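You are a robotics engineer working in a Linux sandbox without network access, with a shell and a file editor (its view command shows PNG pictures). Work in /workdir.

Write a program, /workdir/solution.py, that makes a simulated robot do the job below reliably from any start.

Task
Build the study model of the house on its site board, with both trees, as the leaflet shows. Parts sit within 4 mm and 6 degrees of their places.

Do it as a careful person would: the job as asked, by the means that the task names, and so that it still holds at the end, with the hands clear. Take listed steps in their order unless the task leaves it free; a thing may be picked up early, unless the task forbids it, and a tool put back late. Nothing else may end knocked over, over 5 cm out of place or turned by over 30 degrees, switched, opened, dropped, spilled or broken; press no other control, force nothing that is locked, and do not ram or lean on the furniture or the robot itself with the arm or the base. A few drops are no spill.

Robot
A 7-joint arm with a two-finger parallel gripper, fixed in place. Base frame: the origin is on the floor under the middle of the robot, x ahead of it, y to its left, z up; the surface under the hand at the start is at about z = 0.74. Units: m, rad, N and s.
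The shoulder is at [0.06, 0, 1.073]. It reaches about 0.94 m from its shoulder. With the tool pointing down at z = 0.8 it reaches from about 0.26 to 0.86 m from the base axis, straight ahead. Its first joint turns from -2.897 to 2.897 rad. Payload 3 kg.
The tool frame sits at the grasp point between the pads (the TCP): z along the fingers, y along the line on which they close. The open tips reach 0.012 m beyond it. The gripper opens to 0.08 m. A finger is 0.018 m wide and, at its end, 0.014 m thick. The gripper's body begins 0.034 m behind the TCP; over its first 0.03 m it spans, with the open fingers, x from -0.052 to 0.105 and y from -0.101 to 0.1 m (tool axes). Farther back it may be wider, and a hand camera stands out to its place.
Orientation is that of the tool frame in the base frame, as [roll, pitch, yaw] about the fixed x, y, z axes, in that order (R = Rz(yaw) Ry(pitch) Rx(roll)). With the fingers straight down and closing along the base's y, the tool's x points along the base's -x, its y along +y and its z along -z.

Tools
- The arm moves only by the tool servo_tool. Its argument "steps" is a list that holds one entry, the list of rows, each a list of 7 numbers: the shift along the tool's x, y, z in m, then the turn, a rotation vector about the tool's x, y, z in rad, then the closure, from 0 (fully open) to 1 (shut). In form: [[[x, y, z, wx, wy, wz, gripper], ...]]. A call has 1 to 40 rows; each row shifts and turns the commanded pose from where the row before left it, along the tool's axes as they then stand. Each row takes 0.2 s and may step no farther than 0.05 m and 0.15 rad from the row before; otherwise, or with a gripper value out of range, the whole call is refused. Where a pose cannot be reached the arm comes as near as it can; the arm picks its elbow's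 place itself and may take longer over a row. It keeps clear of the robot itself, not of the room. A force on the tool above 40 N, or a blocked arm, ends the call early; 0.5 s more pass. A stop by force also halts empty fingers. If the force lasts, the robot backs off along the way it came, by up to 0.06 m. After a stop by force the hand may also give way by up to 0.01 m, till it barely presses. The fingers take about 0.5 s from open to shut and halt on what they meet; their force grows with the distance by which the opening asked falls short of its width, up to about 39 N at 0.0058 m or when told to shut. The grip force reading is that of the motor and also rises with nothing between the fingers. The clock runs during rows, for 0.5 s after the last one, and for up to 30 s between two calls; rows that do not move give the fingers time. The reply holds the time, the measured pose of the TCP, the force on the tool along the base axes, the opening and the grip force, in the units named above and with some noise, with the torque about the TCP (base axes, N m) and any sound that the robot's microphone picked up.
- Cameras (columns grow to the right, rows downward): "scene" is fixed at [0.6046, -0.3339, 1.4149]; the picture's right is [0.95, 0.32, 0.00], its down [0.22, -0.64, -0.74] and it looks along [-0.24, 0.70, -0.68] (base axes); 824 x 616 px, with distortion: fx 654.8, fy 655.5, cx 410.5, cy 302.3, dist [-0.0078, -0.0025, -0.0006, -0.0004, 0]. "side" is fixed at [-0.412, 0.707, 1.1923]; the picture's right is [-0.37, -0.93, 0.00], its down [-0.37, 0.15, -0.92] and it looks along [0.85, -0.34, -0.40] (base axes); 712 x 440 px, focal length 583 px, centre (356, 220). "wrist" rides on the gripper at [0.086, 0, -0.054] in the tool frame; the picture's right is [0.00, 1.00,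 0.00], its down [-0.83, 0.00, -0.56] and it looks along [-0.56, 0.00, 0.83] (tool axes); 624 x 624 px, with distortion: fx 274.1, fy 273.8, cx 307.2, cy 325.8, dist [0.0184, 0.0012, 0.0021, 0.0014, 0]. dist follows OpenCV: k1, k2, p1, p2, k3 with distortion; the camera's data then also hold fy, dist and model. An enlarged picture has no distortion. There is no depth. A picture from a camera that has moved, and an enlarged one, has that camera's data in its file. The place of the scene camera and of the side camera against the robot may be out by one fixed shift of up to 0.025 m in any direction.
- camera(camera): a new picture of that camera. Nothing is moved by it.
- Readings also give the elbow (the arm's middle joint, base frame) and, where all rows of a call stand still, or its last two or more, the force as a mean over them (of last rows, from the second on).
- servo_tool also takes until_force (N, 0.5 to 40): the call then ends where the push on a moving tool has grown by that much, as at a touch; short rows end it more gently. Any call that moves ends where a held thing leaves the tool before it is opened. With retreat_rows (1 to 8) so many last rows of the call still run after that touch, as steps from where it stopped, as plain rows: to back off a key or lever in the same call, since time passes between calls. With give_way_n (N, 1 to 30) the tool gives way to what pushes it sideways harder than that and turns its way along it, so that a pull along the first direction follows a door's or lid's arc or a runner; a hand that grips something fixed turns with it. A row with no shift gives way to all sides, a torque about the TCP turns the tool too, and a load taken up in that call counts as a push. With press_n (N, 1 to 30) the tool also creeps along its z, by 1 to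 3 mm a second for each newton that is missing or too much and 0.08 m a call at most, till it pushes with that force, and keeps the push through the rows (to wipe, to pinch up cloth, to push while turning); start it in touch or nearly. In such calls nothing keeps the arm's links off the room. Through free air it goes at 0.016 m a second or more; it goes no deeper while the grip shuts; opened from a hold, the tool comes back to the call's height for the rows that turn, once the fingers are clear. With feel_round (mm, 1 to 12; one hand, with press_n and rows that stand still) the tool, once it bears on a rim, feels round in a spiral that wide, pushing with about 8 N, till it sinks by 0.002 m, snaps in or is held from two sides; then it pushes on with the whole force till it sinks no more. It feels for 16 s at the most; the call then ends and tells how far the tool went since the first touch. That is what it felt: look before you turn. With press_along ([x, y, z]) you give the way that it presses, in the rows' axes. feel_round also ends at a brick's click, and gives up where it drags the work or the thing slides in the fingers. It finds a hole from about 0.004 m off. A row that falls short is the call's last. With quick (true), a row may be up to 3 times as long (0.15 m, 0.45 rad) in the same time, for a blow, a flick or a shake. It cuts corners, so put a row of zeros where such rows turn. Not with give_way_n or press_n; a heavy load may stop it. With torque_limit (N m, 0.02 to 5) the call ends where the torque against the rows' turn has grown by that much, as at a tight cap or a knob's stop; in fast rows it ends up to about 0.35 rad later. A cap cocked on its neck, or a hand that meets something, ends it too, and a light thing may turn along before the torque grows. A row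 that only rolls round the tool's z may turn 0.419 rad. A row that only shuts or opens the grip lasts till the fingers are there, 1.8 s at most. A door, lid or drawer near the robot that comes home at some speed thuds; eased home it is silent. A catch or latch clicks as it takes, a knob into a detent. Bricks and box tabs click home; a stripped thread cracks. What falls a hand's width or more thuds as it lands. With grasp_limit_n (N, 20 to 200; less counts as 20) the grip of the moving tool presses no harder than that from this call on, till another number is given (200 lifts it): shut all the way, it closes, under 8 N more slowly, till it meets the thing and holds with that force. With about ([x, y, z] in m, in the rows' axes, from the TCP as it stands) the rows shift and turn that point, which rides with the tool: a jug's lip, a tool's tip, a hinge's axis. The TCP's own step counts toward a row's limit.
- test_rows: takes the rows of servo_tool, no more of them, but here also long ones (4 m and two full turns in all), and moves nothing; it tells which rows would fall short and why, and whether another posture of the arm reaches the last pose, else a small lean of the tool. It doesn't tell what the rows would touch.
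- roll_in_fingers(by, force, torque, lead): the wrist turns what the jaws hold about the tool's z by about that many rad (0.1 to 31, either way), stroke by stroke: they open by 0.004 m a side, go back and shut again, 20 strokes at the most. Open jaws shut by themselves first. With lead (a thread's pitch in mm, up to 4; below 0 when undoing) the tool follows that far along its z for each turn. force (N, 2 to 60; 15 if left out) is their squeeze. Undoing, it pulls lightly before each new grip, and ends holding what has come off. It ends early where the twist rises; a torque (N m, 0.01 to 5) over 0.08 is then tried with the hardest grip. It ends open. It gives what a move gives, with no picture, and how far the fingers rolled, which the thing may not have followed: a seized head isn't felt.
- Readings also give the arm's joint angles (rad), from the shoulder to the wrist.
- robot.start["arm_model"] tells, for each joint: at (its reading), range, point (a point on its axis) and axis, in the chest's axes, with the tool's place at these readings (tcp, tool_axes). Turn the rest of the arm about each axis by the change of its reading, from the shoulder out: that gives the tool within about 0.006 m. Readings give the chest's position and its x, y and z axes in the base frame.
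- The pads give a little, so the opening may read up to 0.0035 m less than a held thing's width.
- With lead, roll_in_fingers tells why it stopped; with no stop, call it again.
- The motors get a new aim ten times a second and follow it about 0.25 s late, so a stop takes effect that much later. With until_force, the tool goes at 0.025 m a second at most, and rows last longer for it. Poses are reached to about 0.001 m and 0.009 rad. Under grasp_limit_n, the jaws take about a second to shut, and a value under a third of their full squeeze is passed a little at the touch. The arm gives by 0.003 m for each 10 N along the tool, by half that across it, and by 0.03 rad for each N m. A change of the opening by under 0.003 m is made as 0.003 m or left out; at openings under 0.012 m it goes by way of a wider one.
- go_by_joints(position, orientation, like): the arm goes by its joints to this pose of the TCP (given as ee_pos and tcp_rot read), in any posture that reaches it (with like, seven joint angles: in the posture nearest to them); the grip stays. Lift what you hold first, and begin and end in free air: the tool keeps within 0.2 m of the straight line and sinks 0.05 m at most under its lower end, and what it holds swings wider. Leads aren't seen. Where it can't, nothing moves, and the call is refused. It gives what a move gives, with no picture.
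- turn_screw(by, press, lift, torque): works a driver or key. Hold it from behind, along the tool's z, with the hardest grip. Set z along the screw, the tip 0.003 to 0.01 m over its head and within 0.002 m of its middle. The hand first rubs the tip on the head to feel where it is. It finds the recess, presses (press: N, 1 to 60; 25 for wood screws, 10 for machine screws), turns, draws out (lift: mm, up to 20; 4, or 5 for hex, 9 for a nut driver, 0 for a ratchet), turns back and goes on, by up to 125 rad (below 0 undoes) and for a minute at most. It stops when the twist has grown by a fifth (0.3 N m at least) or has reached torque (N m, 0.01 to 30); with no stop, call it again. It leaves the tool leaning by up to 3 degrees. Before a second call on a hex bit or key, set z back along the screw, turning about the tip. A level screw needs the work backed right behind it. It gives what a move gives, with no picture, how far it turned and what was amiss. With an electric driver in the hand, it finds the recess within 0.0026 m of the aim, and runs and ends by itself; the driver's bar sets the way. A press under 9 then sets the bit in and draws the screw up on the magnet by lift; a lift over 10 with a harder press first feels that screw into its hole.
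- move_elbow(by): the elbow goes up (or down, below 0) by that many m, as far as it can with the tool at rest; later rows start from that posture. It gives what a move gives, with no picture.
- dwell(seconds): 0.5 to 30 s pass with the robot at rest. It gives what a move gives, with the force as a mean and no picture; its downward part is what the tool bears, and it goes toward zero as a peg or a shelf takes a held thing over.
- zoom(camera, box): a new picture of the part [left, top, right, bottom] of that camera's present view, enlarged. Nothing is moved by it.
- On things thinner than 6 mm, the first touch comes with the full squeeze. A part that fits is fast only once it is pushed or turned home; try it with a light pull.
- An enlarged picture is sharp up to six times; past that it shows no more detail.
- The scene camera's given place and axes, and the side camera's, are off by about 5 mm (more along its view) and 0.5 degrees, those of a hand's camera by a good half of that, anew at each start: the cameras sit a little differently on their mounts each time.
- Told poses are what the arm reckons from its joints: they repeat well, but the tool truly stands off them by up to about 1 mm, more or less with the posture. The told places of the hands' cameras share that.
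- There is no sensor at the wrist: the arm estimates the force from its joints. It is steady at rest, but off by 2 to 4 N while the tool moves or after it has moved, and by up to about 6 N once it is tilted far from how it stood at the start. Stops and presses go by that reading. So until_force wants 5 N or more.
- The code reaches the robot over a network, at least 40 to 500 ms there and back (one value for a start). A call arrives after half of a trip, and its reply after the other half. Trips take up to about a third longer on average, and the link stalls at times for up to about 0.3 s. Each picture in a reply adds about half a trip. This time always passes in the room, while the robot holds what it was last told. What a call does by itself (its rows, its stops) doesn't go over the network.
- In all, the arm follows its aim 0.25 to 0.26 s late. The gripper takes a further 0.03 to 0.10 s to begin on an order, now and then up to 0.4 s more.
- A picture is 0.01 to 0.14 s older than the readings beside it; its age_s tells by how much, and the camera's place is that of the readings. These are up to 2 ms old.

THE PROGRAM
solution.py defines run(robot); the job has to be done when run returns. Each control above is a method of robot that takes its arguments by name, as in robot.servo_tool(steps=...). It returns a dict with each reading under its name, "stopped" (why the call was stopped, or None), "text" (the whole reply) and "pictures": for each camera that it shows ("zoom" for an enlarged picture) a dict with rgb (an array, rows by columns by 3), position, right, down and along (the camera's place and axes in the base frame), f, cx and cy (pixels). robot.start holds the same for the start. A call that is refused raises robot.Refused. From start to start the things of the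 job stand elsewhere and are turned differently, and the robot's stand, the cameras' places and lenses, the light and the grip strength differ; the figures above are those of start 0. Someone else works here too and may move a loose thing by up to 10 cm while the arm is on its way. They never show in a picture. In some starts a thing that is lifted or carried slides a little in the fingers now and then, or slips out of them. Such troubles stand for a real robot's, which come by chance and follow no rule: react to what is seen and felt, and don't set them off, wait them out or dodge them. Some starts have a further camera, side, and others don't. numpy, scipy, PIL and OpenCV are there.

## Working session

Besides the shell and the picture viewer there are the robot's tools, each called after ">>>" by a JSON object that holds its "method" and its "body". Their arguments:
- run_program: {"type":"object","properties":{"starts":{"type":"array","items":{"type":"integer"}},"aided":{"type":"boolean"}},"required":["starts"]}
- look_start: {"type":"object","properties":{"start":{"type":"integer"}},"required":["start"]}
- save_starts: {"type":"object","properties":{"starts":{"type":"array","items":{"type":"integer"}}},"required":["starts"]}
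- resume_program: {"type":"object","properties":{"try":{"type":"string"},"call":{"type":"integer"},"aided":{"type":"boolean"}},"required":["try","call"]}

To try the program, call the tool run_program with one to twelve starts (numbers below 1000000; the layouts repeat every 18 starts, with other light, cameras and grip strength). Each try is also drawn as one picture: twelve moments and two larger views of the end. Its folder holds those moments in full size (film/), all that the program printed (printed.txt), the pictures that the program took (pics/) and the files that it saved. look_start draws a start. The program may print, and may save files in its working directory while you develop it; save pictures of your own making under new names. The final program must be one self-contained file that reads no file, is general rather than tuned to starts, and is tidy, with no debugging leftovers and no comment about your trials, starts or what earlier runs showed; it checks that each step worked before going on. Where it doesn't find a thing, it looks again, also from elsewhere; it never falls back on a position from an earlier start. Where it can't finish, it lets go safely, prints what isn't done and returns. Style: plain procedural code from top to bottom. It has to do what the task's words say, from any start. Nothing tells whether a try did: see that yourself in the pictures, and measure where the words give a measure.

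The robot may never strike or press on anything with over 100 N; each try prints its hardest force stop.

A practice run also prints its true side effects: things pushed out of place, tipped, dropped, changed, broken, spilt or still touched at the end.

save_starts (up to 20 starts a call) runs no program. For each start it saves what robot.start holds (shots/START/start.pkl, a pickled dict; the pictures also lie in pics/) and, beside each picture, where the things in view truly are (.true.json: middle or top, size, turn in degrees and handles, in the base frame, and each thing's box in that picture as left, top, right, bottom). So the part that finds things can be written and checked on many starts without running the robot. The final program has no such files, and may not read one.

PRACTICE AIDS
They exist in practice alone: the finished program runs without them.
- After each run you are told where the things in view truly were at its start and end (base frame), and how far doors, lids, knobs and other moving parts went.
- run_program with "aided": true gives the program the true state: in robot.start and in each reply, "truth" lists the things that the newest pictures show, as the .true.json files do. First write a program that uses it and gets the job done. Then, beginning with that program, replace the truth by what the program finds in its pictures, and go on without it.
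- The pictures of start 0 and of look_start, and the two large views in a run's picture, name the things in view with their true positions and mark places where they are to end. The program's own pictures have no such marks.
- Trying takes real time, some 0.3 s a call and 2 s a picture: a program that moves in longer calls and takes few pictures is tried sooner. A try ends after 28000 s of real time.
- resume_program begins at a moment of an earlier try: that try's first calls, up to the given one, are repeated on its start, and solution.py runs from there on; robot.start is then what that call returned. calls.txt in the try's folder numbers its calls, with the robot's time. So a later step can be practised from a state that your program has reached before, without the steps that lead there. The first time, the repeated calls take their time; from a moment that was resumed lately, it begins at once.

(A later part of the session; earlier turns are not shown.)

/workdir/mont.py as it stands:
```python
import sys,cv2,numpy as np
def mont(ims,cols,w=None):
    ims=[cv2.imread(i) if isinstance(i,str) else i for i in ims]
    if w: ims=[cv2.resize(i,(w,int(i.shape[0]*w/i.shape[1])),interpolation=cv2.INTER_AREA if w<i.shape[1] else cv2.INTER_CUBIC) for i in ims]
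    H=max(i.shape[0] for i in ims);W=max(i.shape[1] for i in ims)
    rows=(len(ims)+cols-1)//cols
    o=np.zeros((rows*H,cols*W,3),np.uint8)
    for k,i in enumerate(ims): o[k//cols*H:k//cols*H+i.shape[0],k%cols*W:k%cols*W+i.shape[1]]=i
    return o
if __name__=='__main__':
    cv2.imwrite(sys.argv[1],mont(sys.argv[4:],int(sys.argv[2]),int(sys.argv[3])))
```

View /tmp/a.png

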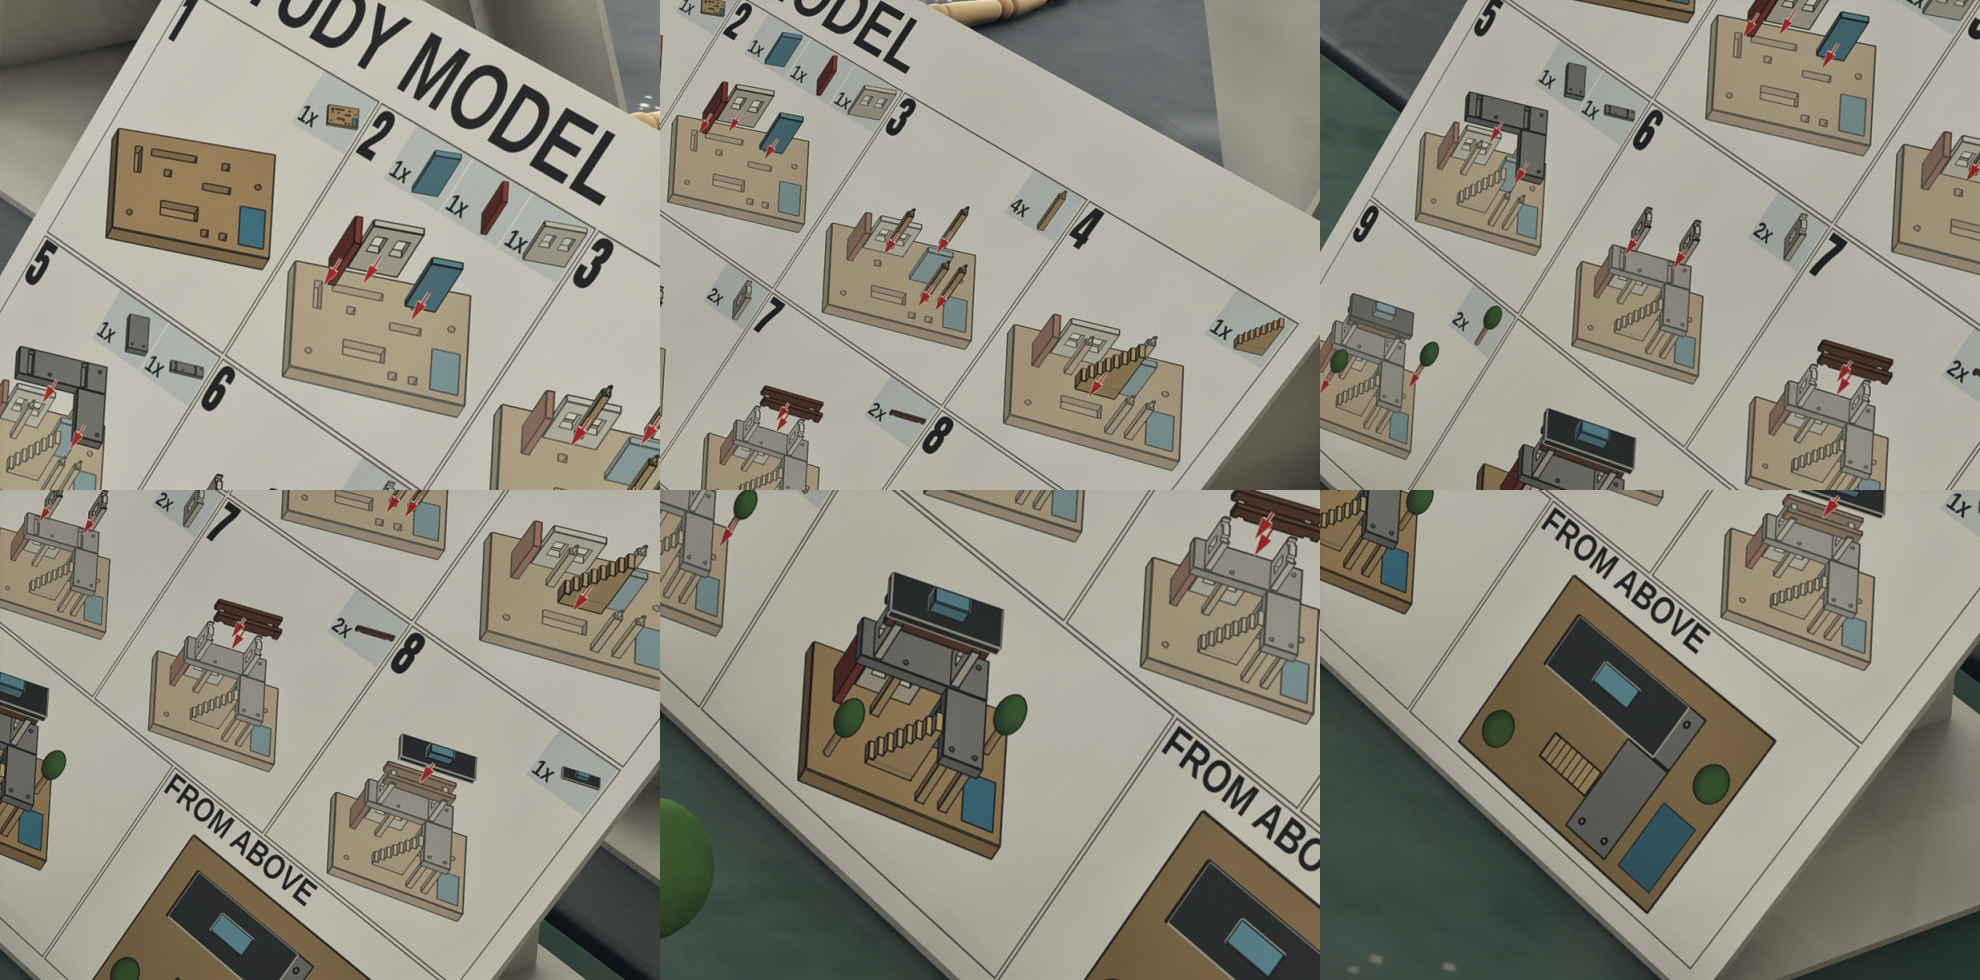

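View /tmp/b.png

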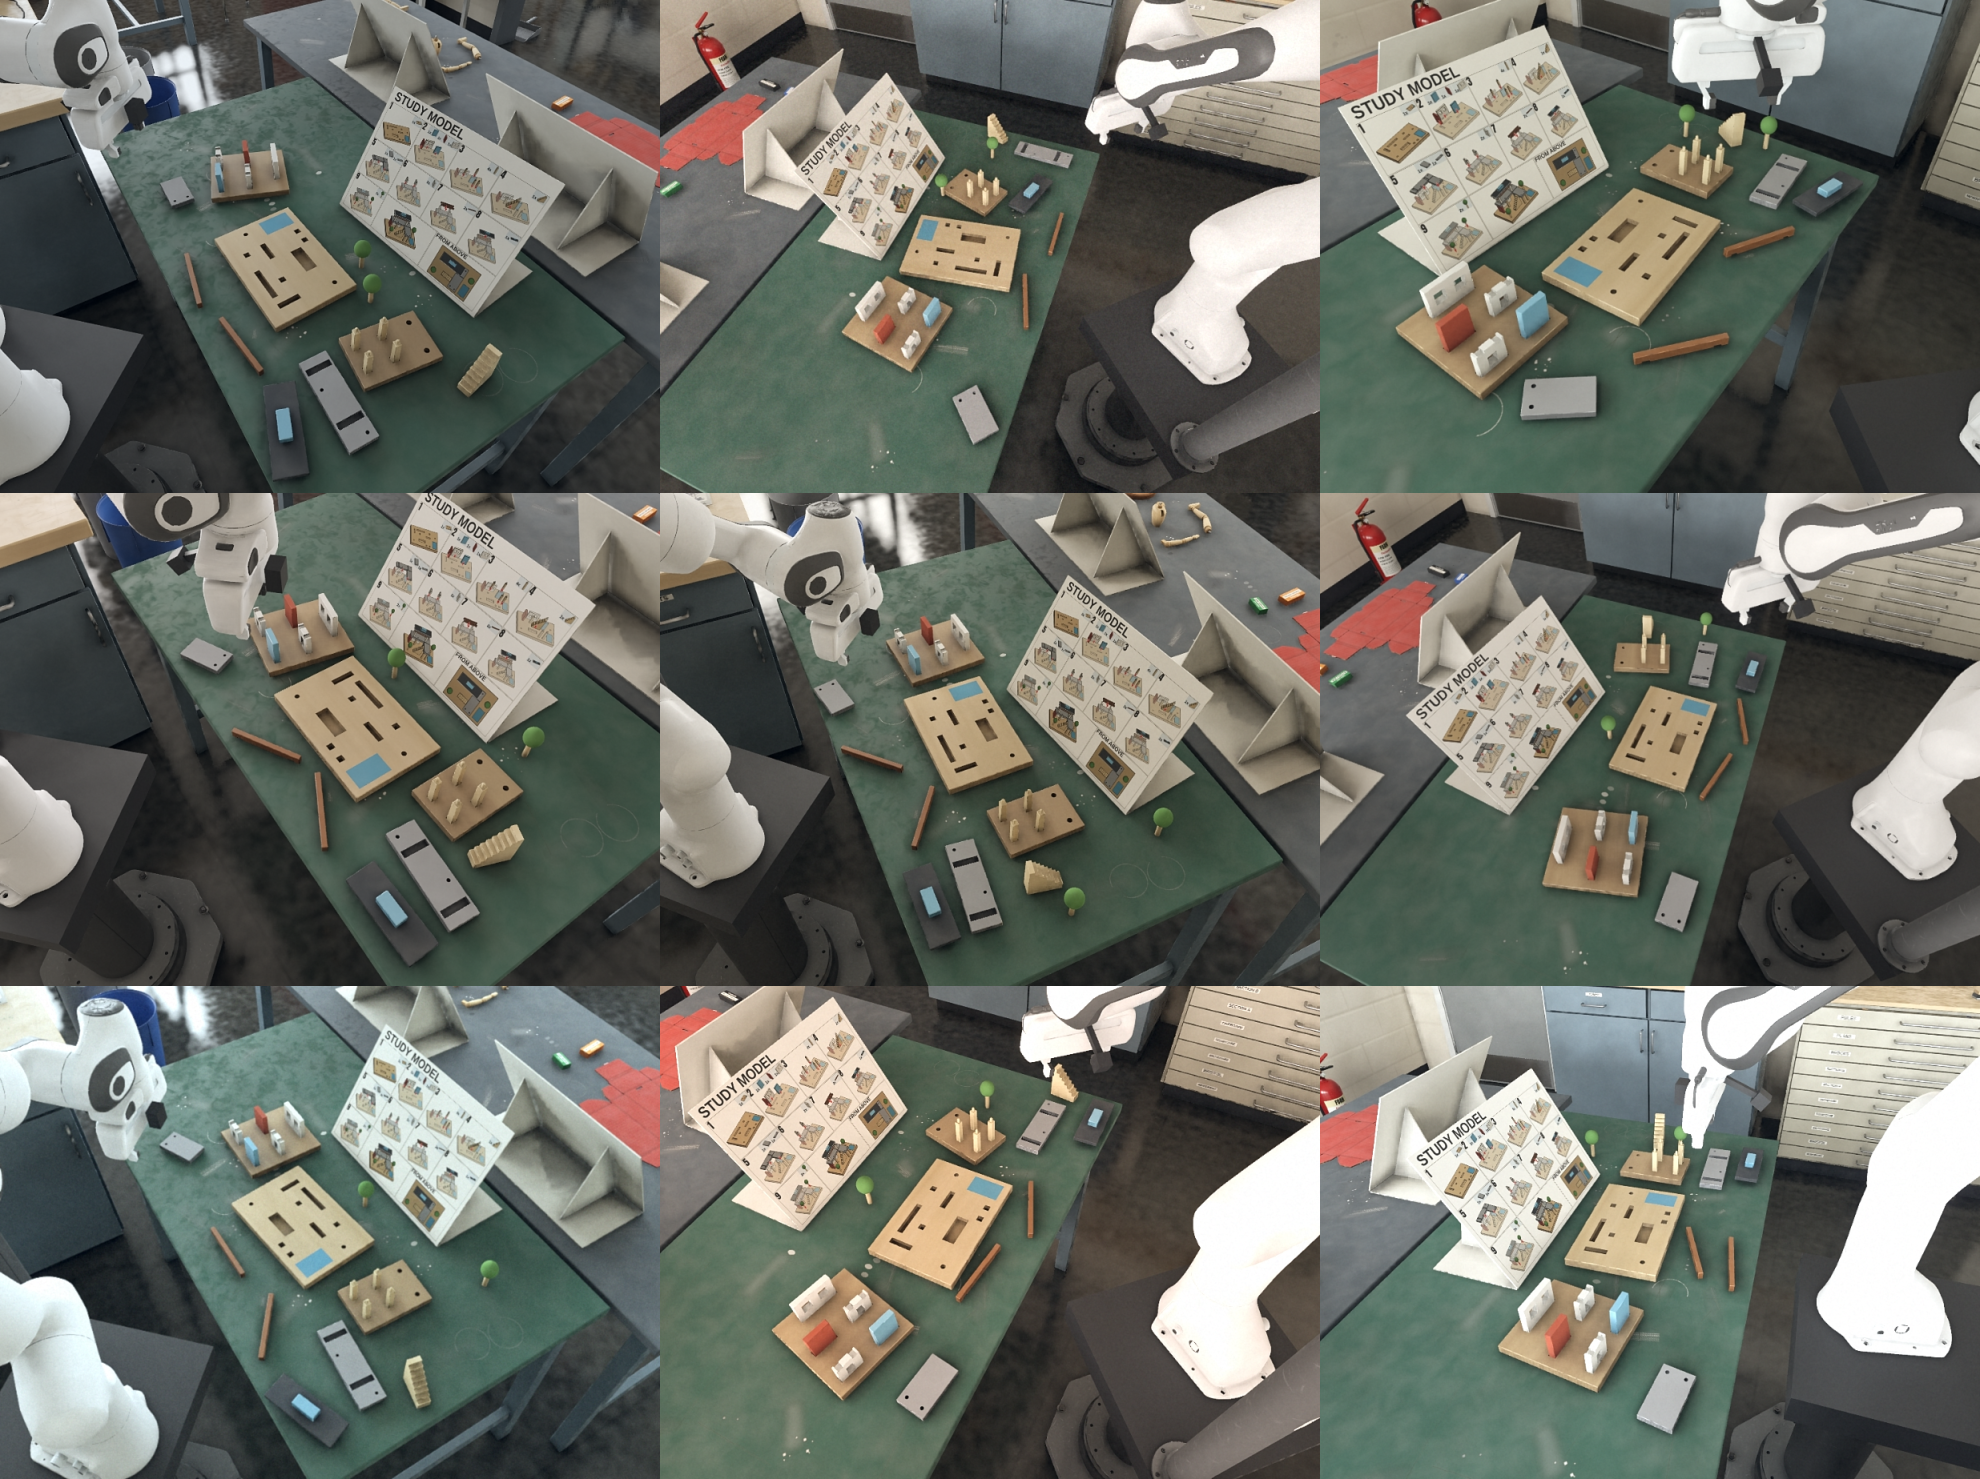

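```bash
cd /workdir; python3 mont.py /tmp/b.png 3 660 runs/003_start0/pics/0{08,10,12,13,14,15,16,17,18}*.png; cat runs/003_start0/pics/010_zoom.json
```

```text
{"position": [0.6046, -0.3339, 1.4149], "right": [0.9469, 0.3216, 0.0], "down": [0.2174, -0.64, -0.737], "along": [-0.237, 0.6979, -0.6759], "f": 3488.6, "cx": -466.0, "cy": 38.5, "age_s": 0.032}
```

View /tmp/b.png

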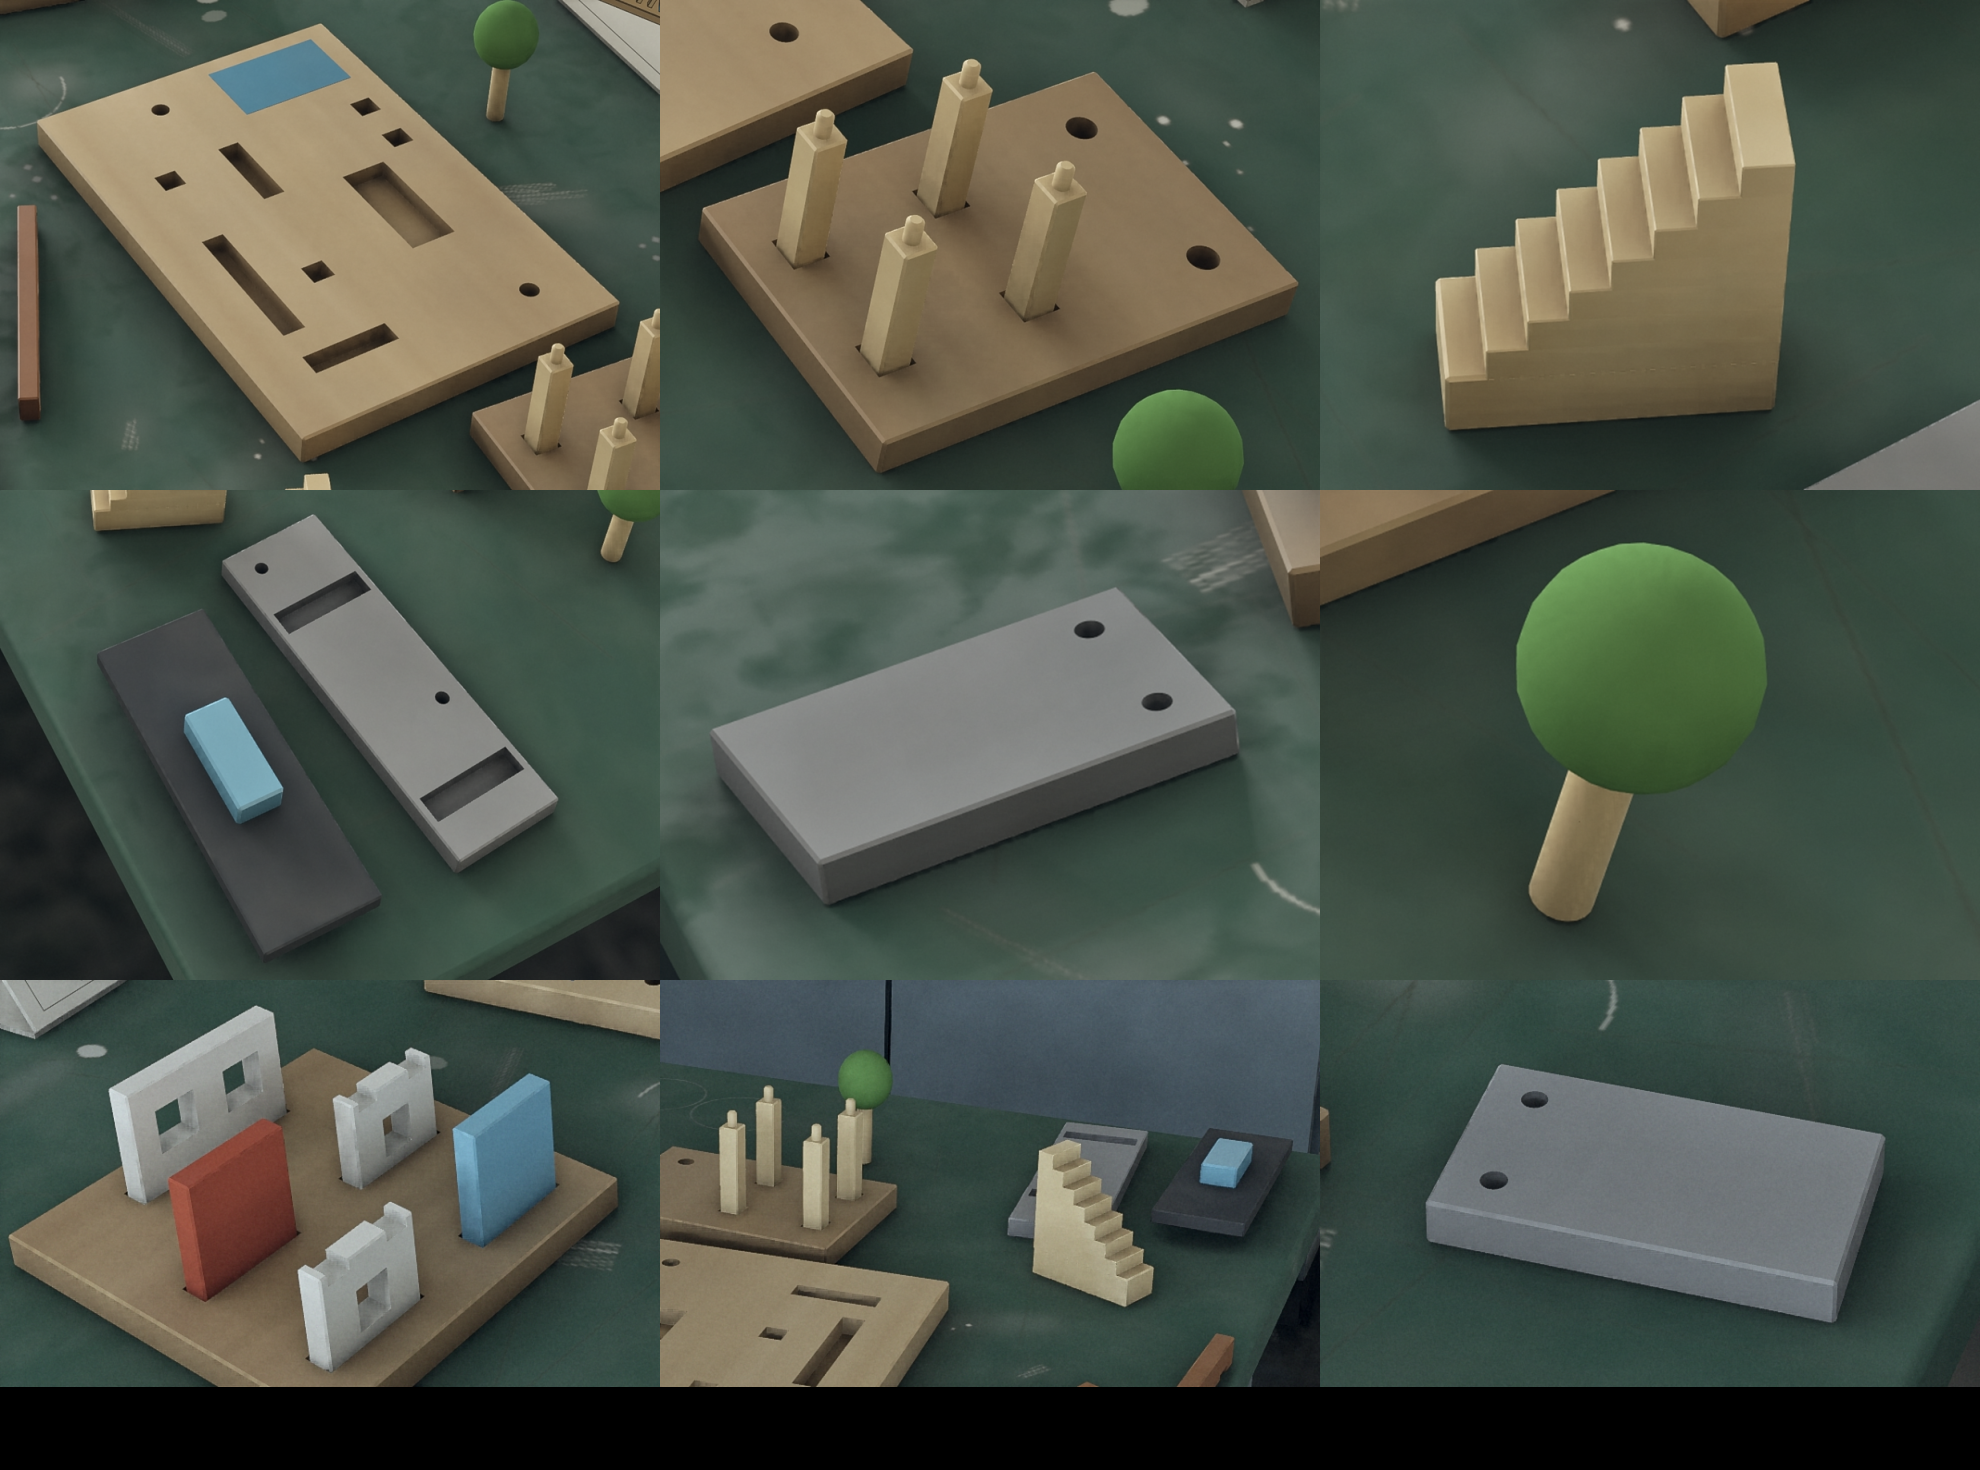

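View /workdir/runs/003_start0/film.png

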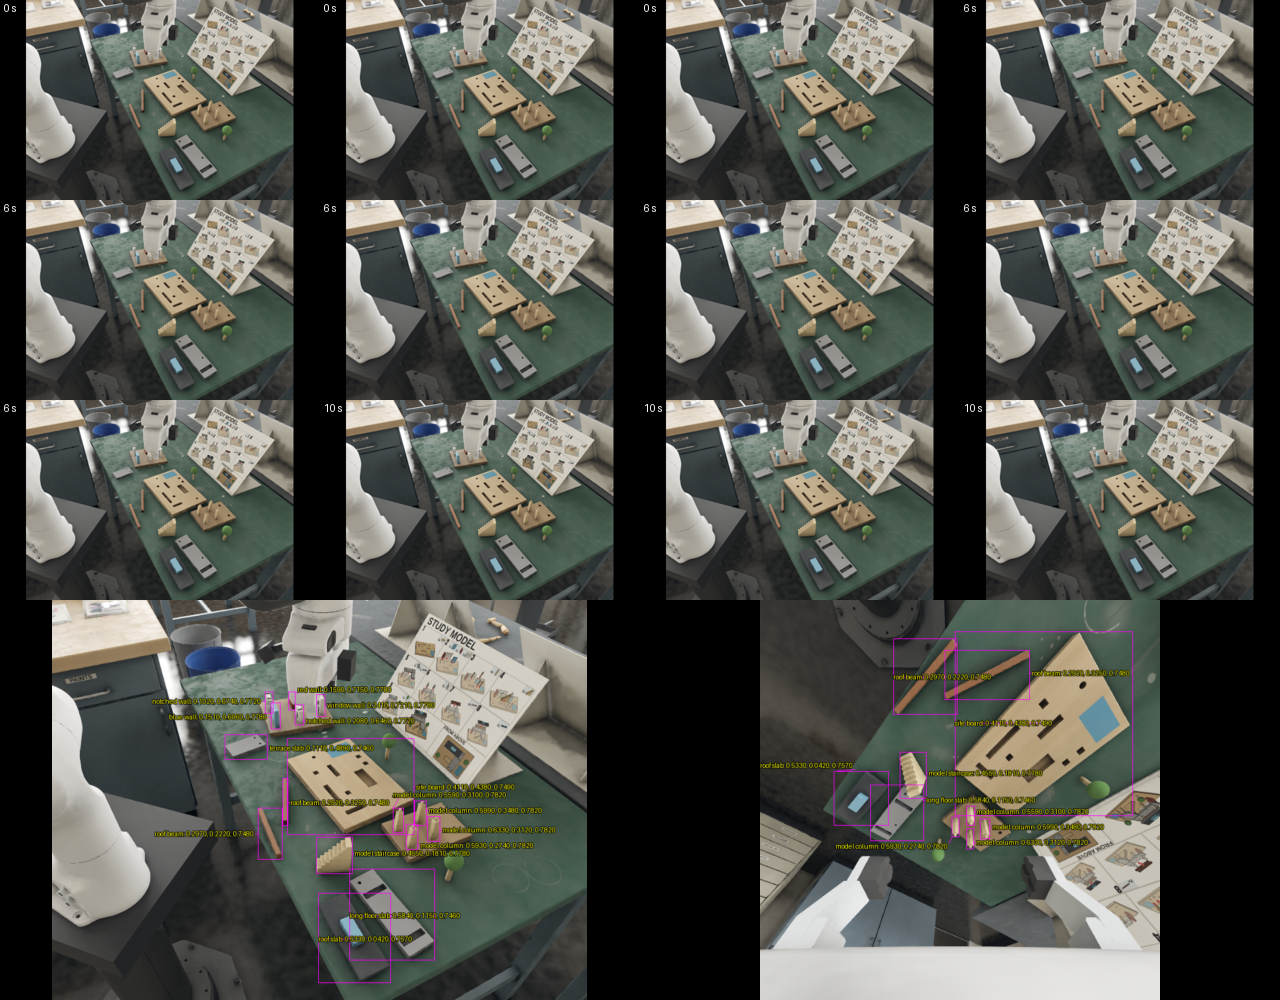

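```bash
cd /workdir; cat > t1.py <<'E'
import pickle,json,numpy as np,cv2
from mont import mont
ims=[]
for s in range(18):
    st=pickle.load(open(f'shots/{s}/start.pkl','rb'))
    th={}
    for c in st['pictures']:
        for t in json.load(open(f'shots/{s}/pics/000_{c}.true.json'))['things']: th[(t['name'],tuple(t['centre']))]=t
    b=[t for t in th.values() if t['name']=='site board'][0]
    p=st['pictures']['scene']; w=st['pictures']['wrist']
    rr=[np.hypot(t['centre'][0]-.06,t['centre'][1]) for t in th.values()]
    print(s,len(th),list(st['pictures']),b['centre'],b['yaw'],'ee',np.round(st['ee_pos'],2),'cam',p['position'].round(2),p['f'],p['rgb'].shape[:2],w['f'],w['rgb'].shape[:2],'r %.2f %.2f'%(min(rr),max(rr)),st['chest position'][2])
    xs,ys=np.meshgrid(np.arange(1.0,-0.2,-.003),np.arange(1.0,-1.0,-.003),indexing='ij')
    P=np.stack([xs,ys,np.full_like(xs,b['foot_top_z'][0])],-1)-p['position']
    z=P@p['along'];z[z<.1]=1e-3
    u=P@p['right']/z*p['f']+p['cx'];v=P@p['down']/z*p['f']+p['cy']
    im=cv2.remap(p['rgb'][...,::-1].copy(),u.astype('f4'),v.astype('f4'),cv2.INTER_LINEAR)
    cv2.circle(im,(333,313),4,(0,0,255),-1);cv2.circle(im,(333,313),int(.8/.003),(0,0,255),1)
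    cv2.putText(im,str(s),(10,30),0,1,(0,255,255),2)
    ims.append(im)
cv2.imwrite('/tmp/a.png',mont(ims,4,495))
E
python3 t1.py
cat > solution.py <<'E'
import numpy as np, time, pickle
from scipy.spatial.transform import Rotation as Rot
def run(robot):
    r=robot.start
    def show(r,t):
        print('%.2f'%(time.time()-t), {k:v for k,v in r.items() if k not in('pictures','text','truth')}, type(r['pictures']))
    for rows in ([[0,0,0,0,0,0,0]],[[0.03,0,0,0,0,0,0]]*2,[[0,0,0,0,0,0,0]],[[0,0,0,0,0,0,0]]*3,[[0.0003,0,0,0,0,0,0]],[[0.0003,0,0,0,0,0,0]],[[0.0003,0,0,0,0,0,0]],[[0,0.0005,0,0,0,0,0]],[[0,0,0,0,0,0.003,0]],[[0,0,0.04,0,0,0.1,0.5]]*3,[[0,0,0,0,0,0,1]]):
        t=time.time(); r=robot.servo_tool(steps=[rows]); print(rows[0],len(rows)); print('%.2f'%(time.time()-t),[r[k] for k in ('time_s','ee_pos','tcp_rot','contact_force','opening','gripper_force')])
    show(r,t)
    print(r['text'])
    t=time.time(); print(list(r['pictures'].keys())); print(time.time()-t)
    t=time.time(); r=robot.camera(camera='wrist'); show(r,t); print(r['text'])
    t=time.time(); r=robot.zoom(camera='wrist',box=[200,300,400,500]); show(r,t); print(r['text'])
    t=time.time(); r=robot.zoom(camera='wrist',box=[0,0,624,624]); show(r,t); print(r['text'])
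    t=time.time(); r=robot.test_rows(steps=[[[0,0,0,0,0,3,0]]]); show(r,t); print(r['text'])
    t=time.time(); r=robot.test_rows(steps=[[[0,0.1,0,0,0,0,0]]]); show(r,t); print(r['text'])
    t=time.time(); r=robot.dwell(seconds=0.5); show(r,t)
    t=time.time(); a=np.random.rand(1000,1000); b=a@a; print(time.time()-t)
    import os; print(os.cpu_count(), os.getcwd())
E
```

```text
0 16 ['scene', 'wrist', 'side'] [0.411, 0.438, 0.749] 139.0 ee [0.4  0.28 1.07] cam [ 0.6  -0.33  1.41] 654.8 (616, 824) 274.1 (624, 624) r 0.32 0.74 1.0729
1 16 ['scene', 'wrist', 'side'] [0.374, 0.468, 0.749] -59.0 ee [0.45 0.19 1.01] cam [-0.38  0.53  1.47] 610.6 (616, 824) 274.1 (624, 624) r 0.39 0.76 1.0729
2 16 ['scene', 'wrist', 'side'] [0.548, 0.39, 0.749] -47.0 ee [0.48 0.19 1.06] cam [-0.07  0.62  1.53] 560.2 (616, 824) 274.1 (624, 624) r 0.44 0.87 1.0729
3 16 ['scene', 'wrist', 'side'] [0.451, 0.48, 0.749] -56.0 ee [0.2  0.34 1.04] cam [ 0.45 -0.21  1.55] 691.2 (616, 824) 274.1 (624, 624) r 0.42 0.79 1.0729
4 16 ['scene', 'wrist', 'side'] [0.259, 0.496, 0.749] -44.0 ee [0.02 0.43 1.04] cam [ 0.65 -0.17  1.51] 615.5 (616, 824) 274.1 (624, 624) r 0.36 0.84 1.0732
5 16 ['scene', 'wrist', 'side'] [0.495, -0.032, 0.749] -95.0 ee [ 0.34 -0.23  1.04] cam [0.12 0.64 1.38] 643.8 (616, 824) 274.1 (624, 624) r 0.23 0.74 1.073
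6 16 ['scene', 'wrist', 'side'] [0.456, 0.287, 0.749] -52.0 ee [0.54 0.08 0.99] cam [-0.27  0.46  1.43] 643.8 (616, 824) 274.1 (624, 624) r 0.31 0.71 1.073
7 16 ['scene', 'wrist', 'side'] [0.489, 0.3, 0.749] 30.0 ee [0.42 0.18 1.04] cam [ 0.62 -0.48  1.41] 656.8 (616, 824) 274.1 (624, 624) r 0.34 0.87 1.0729
8 16 ['scene', 'wrist', 'side'] [0.385, 0.493, 0.749] -136.0 ee [0.41 0.2  1.08] cam [-0.26  0.58  1.46] 669.2 (616, 824) 274.1 (624, 624) r 0.33 0.76 1.0731
9 16 ['scene', 'wrist', 'side'] [0.374, 0.443, 0.749] 136.0 ee [0.05 0.5  0.99] cam [ 0.62 -0.2   1.52] 601.3 (616, 824) 274.1 (624, 624) r 0.38 0.77 1.0732
10 16 ['scene', 'wrist', 'side'] [0.452, 0.407, 0.749] 55.0 ee [0.42 0.01 1.03] cam [-0.17  0.6   1.6 ] 504.6 (616, 824) 274.1 (624, 624) r 0.38 0.80 1.0729
11 16 ['scene', 'wrist', 'side'] [0.477, 0.46, 0.749] 140.0 ee [0.46 0.31 1.03] cam [-0.24  0.55  1.39] 692.2 (616, 824) 274.1 (624, 624) r 0.46 0.83 1.073
12 16 ['scene', 'wrist', 'side'] [0.527, 0.357, 0.749] -45.0 ee [0.38 0.31 1.05] cam [ 0.61 -0.27  1.57] 676.1 (616, 824) 274.1 (624, 624) r 0.42 0.74 1.0729
13 16 ['scene', 'wrist', 'side'] [0.383, 0.428, 0.749] 135.0 ee [0.18 0.37 0.99] cam [ 0.74 -0.44  1.81] 812.0 (616, 824) 274.1 (624, 624) r 0.33 0.73 1.0731
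14 16 ['scene', 'wrist', 'side'] [0.456, 0.357, 0.749] -45.0 ee [0.43 0.16 1.08] cam [-0.11  0.66  1.57] 520.8 (616, 824) 274.1 (624, 624) r 0.38 0.83 1.0729
15 16 ['scene', 'wrist', 'side'] [0.254, 0.545, 0.749] -38.0 ee [-0.03  0.48  1.02] cam [ 0.52 -0.3   1.88] 809.6 (616, 824) 274.1 (624, 624) r 0.34 0.84 1.073
16 16 ['scene', 'wrist', 'side'] [0.423, 0.386, 0.749] -44.0 ee [0.48 0.1  1.02] cam [-0.22  0.5   1.57] 630.4 (616, 824) 274.1 (624, 624) r 0.39 0.70 1.073
17 16 ['scene', 'wrist', 'side'] [0.532, -0.097, 0.749] -88.0 ee [ 0.39 -0.11  1.01] cam [0.25 0.65 1.38] 580.8 (616, 824) 274.1 (624, 624) r 0.25 0.72 1.0729
```

View /tmp/a.png

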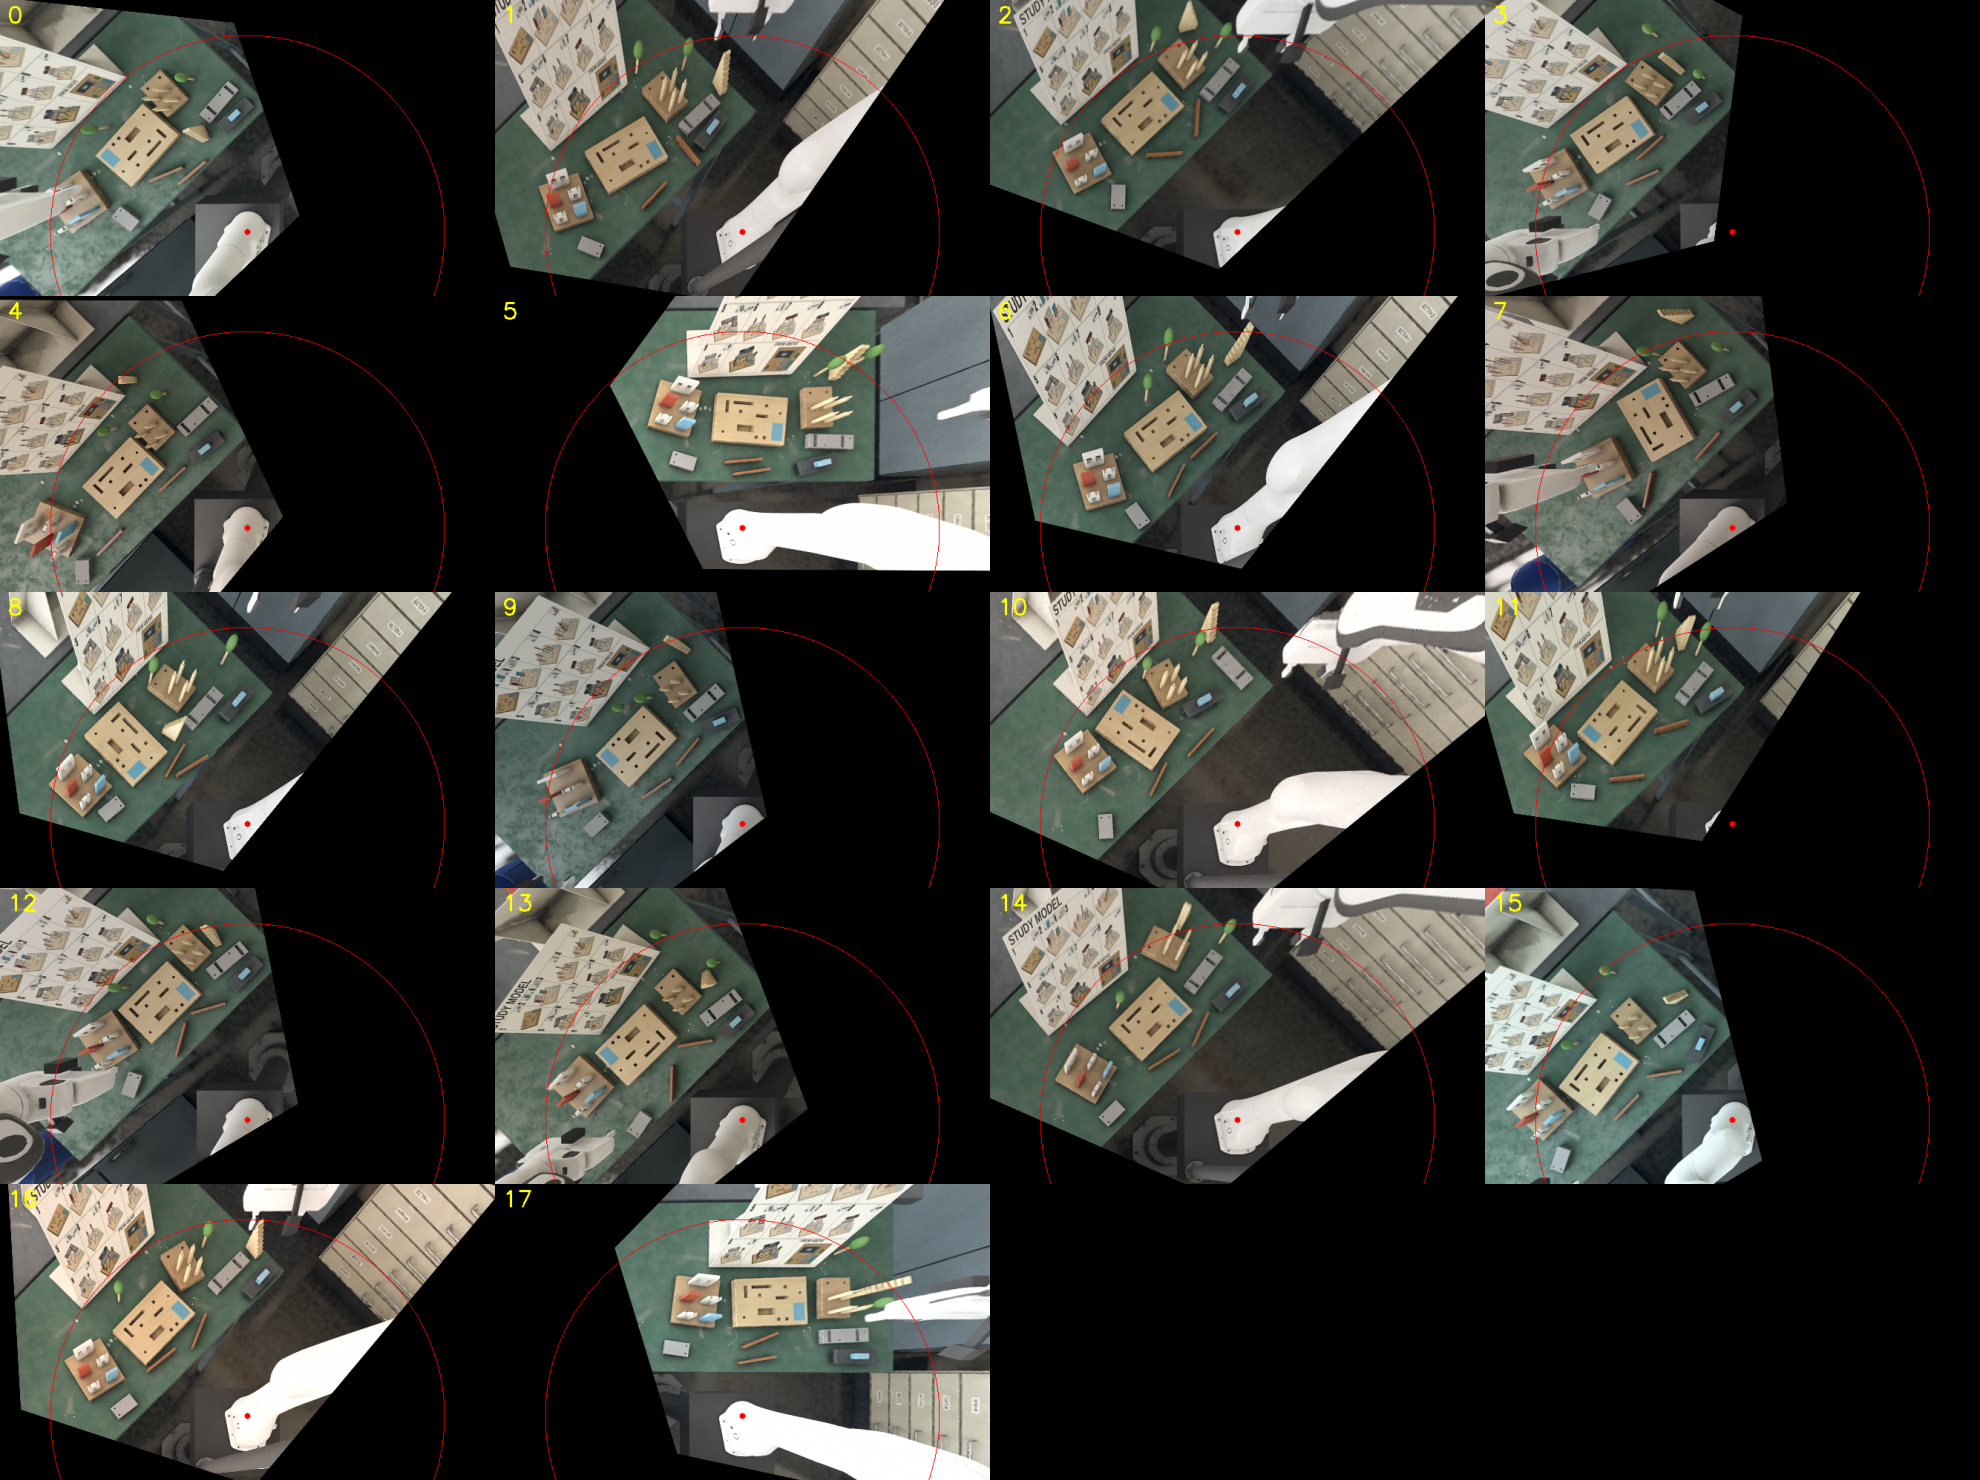

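>>> {"method": "run_program", "body": {"starts": [0]}}

```text
start 0: the program ran to its end; ended at 17 s after 17 calls; force stops 0; side effects: none; picture: runs/004_start0/film.png
truly, at the start (base frame, m): site board middle [0.411, 0.438, 0.749], turned 139.0 degrees; window wall middle [0.241, 0.721, 0.778], turned -54.0 degrees; red wall middle [0.159, 0.715, 0.778], turned -54.0 degrees; blue wall middle [0.151, 0.606, 0.778], turned -54.0 degrees; model column middle [0.559, 0.31, 0.782], turned -47.0 degrees; model column middle [0.593, 0.274, 0.782], turned -47.0 degrees; model column middle [0.599, 0.348, 0.782], turned -47.0 degrees; model column middle [0.633, 0.312, 0.782], turned -47.0 degrees; model staircase middle [0.455, 0.181, 0.778], turned 23.0 degrees; long floor slab middle [0.584, 0.115, 0.746], turned 140.0 degrees; terrace slab middle [0.111, 0.489, 0.746], turned 142.0 degrees; notched wall middle [0.208, 0.646, 0.772], turned -54.0 degrees; notched wall middle [0.102, 0.674, 0.772], turned -54.0 degrees; roof beam middle [0.297, 0.222, 0.748], turned -50.0 degrees; roof beam middle [0.292, 0.325, 0.748], turned 112.0 degrees; roof slab middle [0.533, 0.042, 0.757], turned -45.0 degrees
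truly, at the end (base frame, m): site board middle [0.411, 0.438, 0.749], turned 139.0 degrees; window wall middle [0.241, 0.721, 0.778], turned -54.0 degrees; red wall middle [0.159, 0.715, 0.778], turned -54.0 degrees; blue wall middle [0.151, 0.606, 0.778], turned -54.0 degrees; model column middle [0.559, 0.31, 0.782], turned -47.0 degrees; model column middle [0.593, 0.274, 0.782], turned -47.0 degrees; model column middle [0.599, 0.348, 0.782], turned -47.0 degrees; model column middle [0.633, 0.312, 0.782], turned -47.0 degrees; model staircase middle [0.455, 0.181, 0.778], turned 23.0 degrees; long floor slab middle [0.584, 0.115, 0.746], turned 140.0 degrees; terrace slab middle [0.111, 0.489, 0.746], turned 142.0 degrees; notched wall middle [0.208, 0.646, 0.772], turned -54.0 degrees; notched wall middle [0.102, 0.674, 0.772], turned -54.0 degrees; roof beam middle [0.297, 0.222, 0.748], turned -50.0 degrees; roof beam middle [0.292, 0.325, 0.748], turned 112.0 degrees; roof slab middle [0.533, 0.042, 0.757], turned -45.0 degrees
88, 0.9452], [-3.14, 0.003, 2.836], [0.5, 2.1, 0.2], 0.04, 0.1]
[0, 0, 0, 0, 0, 0, 1] 1
0.87 [13.2, [0.3356, 0.2789, 0.9454], [-3.142, 0.004, 2.838], [0.4, 2.1, -0.1], 0.0, 30.8]
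0.87 {'stopped': None, 'time_s': 13.2, 'ee_pos': [0.3356, 0.2789, 0.9454], 'tcp_rot': [-3.142, 0.004, 2.838], 'contact_force': [0.4, 2.1, -0.1], 'mean force': [0.44, 2.1, -0.07], 'wrist_torque': [-0.21, -0.06, 0.08], 'opening': 0.0, 'gripper_force': 30.8, 'joint angles': [0.625, -0.262, 0.178, 2.723, 0.068, 0.677, 1.047], 'elbow': [0.049, 0.01, 1.399], "joints allow a turn about the tool's z of": [1.047, -5.411], 'chest position': [0.0001, 0.0001, 1.0729], 'chest axes': [[1.0, 0.0, 0.0], [0.0, 1.0, 0.0], [0.0, 0.0, 1.0]]} <class 'dict'>
time_s: 13.2
ee_pos: [0.3356, 0.2789, 0.9454]
tcp_rot: [-3.142, 0.004, 2.838]
contact_force: [0.4, 2.1, -0.1]
mean force: [0.44, 2.1, -0.07]
wrist_torque: [-0.21, -0.06, 0.08]
opening: 0.0
gripper_force: 30.8
joint angles: [0.625, -0.262, 0.178, 2.723, 0.068, 0.677, 1.047]
elbow: [0.049, 0.01, 1.399]
joints allow a turn about the tool's z of: [1.047, -5.411]
chest position: [0.0001, 0.0001, 1.0729]
chest axes: [[1.0, 0.0, 0.0], [0.0, 1.0, 0.0], [0.0, 0.0, 1.0]]
[]
3.814697265625e-06
0.82 {'stopped': None, 'taken': ''} <class 'dict'>
taken
0.78 {'stopped': None, '3.13 times; it has an f, cx and cy of its own': ''} <class 'dict'>
3.13 times; it has an f, cx and cy of its own
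0.78 {'stopped': None, '1.02 times; it has an f, cx and cy of its own': ''} <class 'dict'>
1.02 times; it has an f, cx and cy of its own
0.40 {'stopped': None, 'would fall short': "row 1 (row 1: the arm would meet the robot's body; short by 0.0 m and 1.518 rad; another posture of the arm reaches the last pose)"} <class 'dict'>
would fall short: row 1 (row 1: the arm would meet the robot's body; short by 0.0 m and 1.518 rad; another posture of the arm reaches the last pose)
0.18 {'stopped': None, 'every row is in reach': ''} <class 'dict'>
every row is in reach
0.52 {'stopped': None, 'time_s': 17.2, 'ee_pos': [0.3356, 0.2789, 0.9454], 'tcp_rot': [-3.142, 0.004, 2.838], 'contact_force': [0.5, 2.1, -0.1], 'mean force': [0.49, 2.12, -0.05], 'wrist_torque': [-0.22, -0.04, 0.07], 'opening': 0.0, 'gripper_force': 30.9, 'joint angles': [0.625, -0.262, 0.178, 2.723, 0.068, 0.677, 1.047], 'elbow': [0.049, 0.01, 1.399], 'chest position': [0.0001, 0.0001, 1.0729], 'chest axes': [[1.0, 0.0, 0.0], [0.0, 1.0, 0.0], [0.0, 0.0, 1.0]]} <class 'dict'>
0.05494070053100586
2 /workdir/runs/004_start0
```

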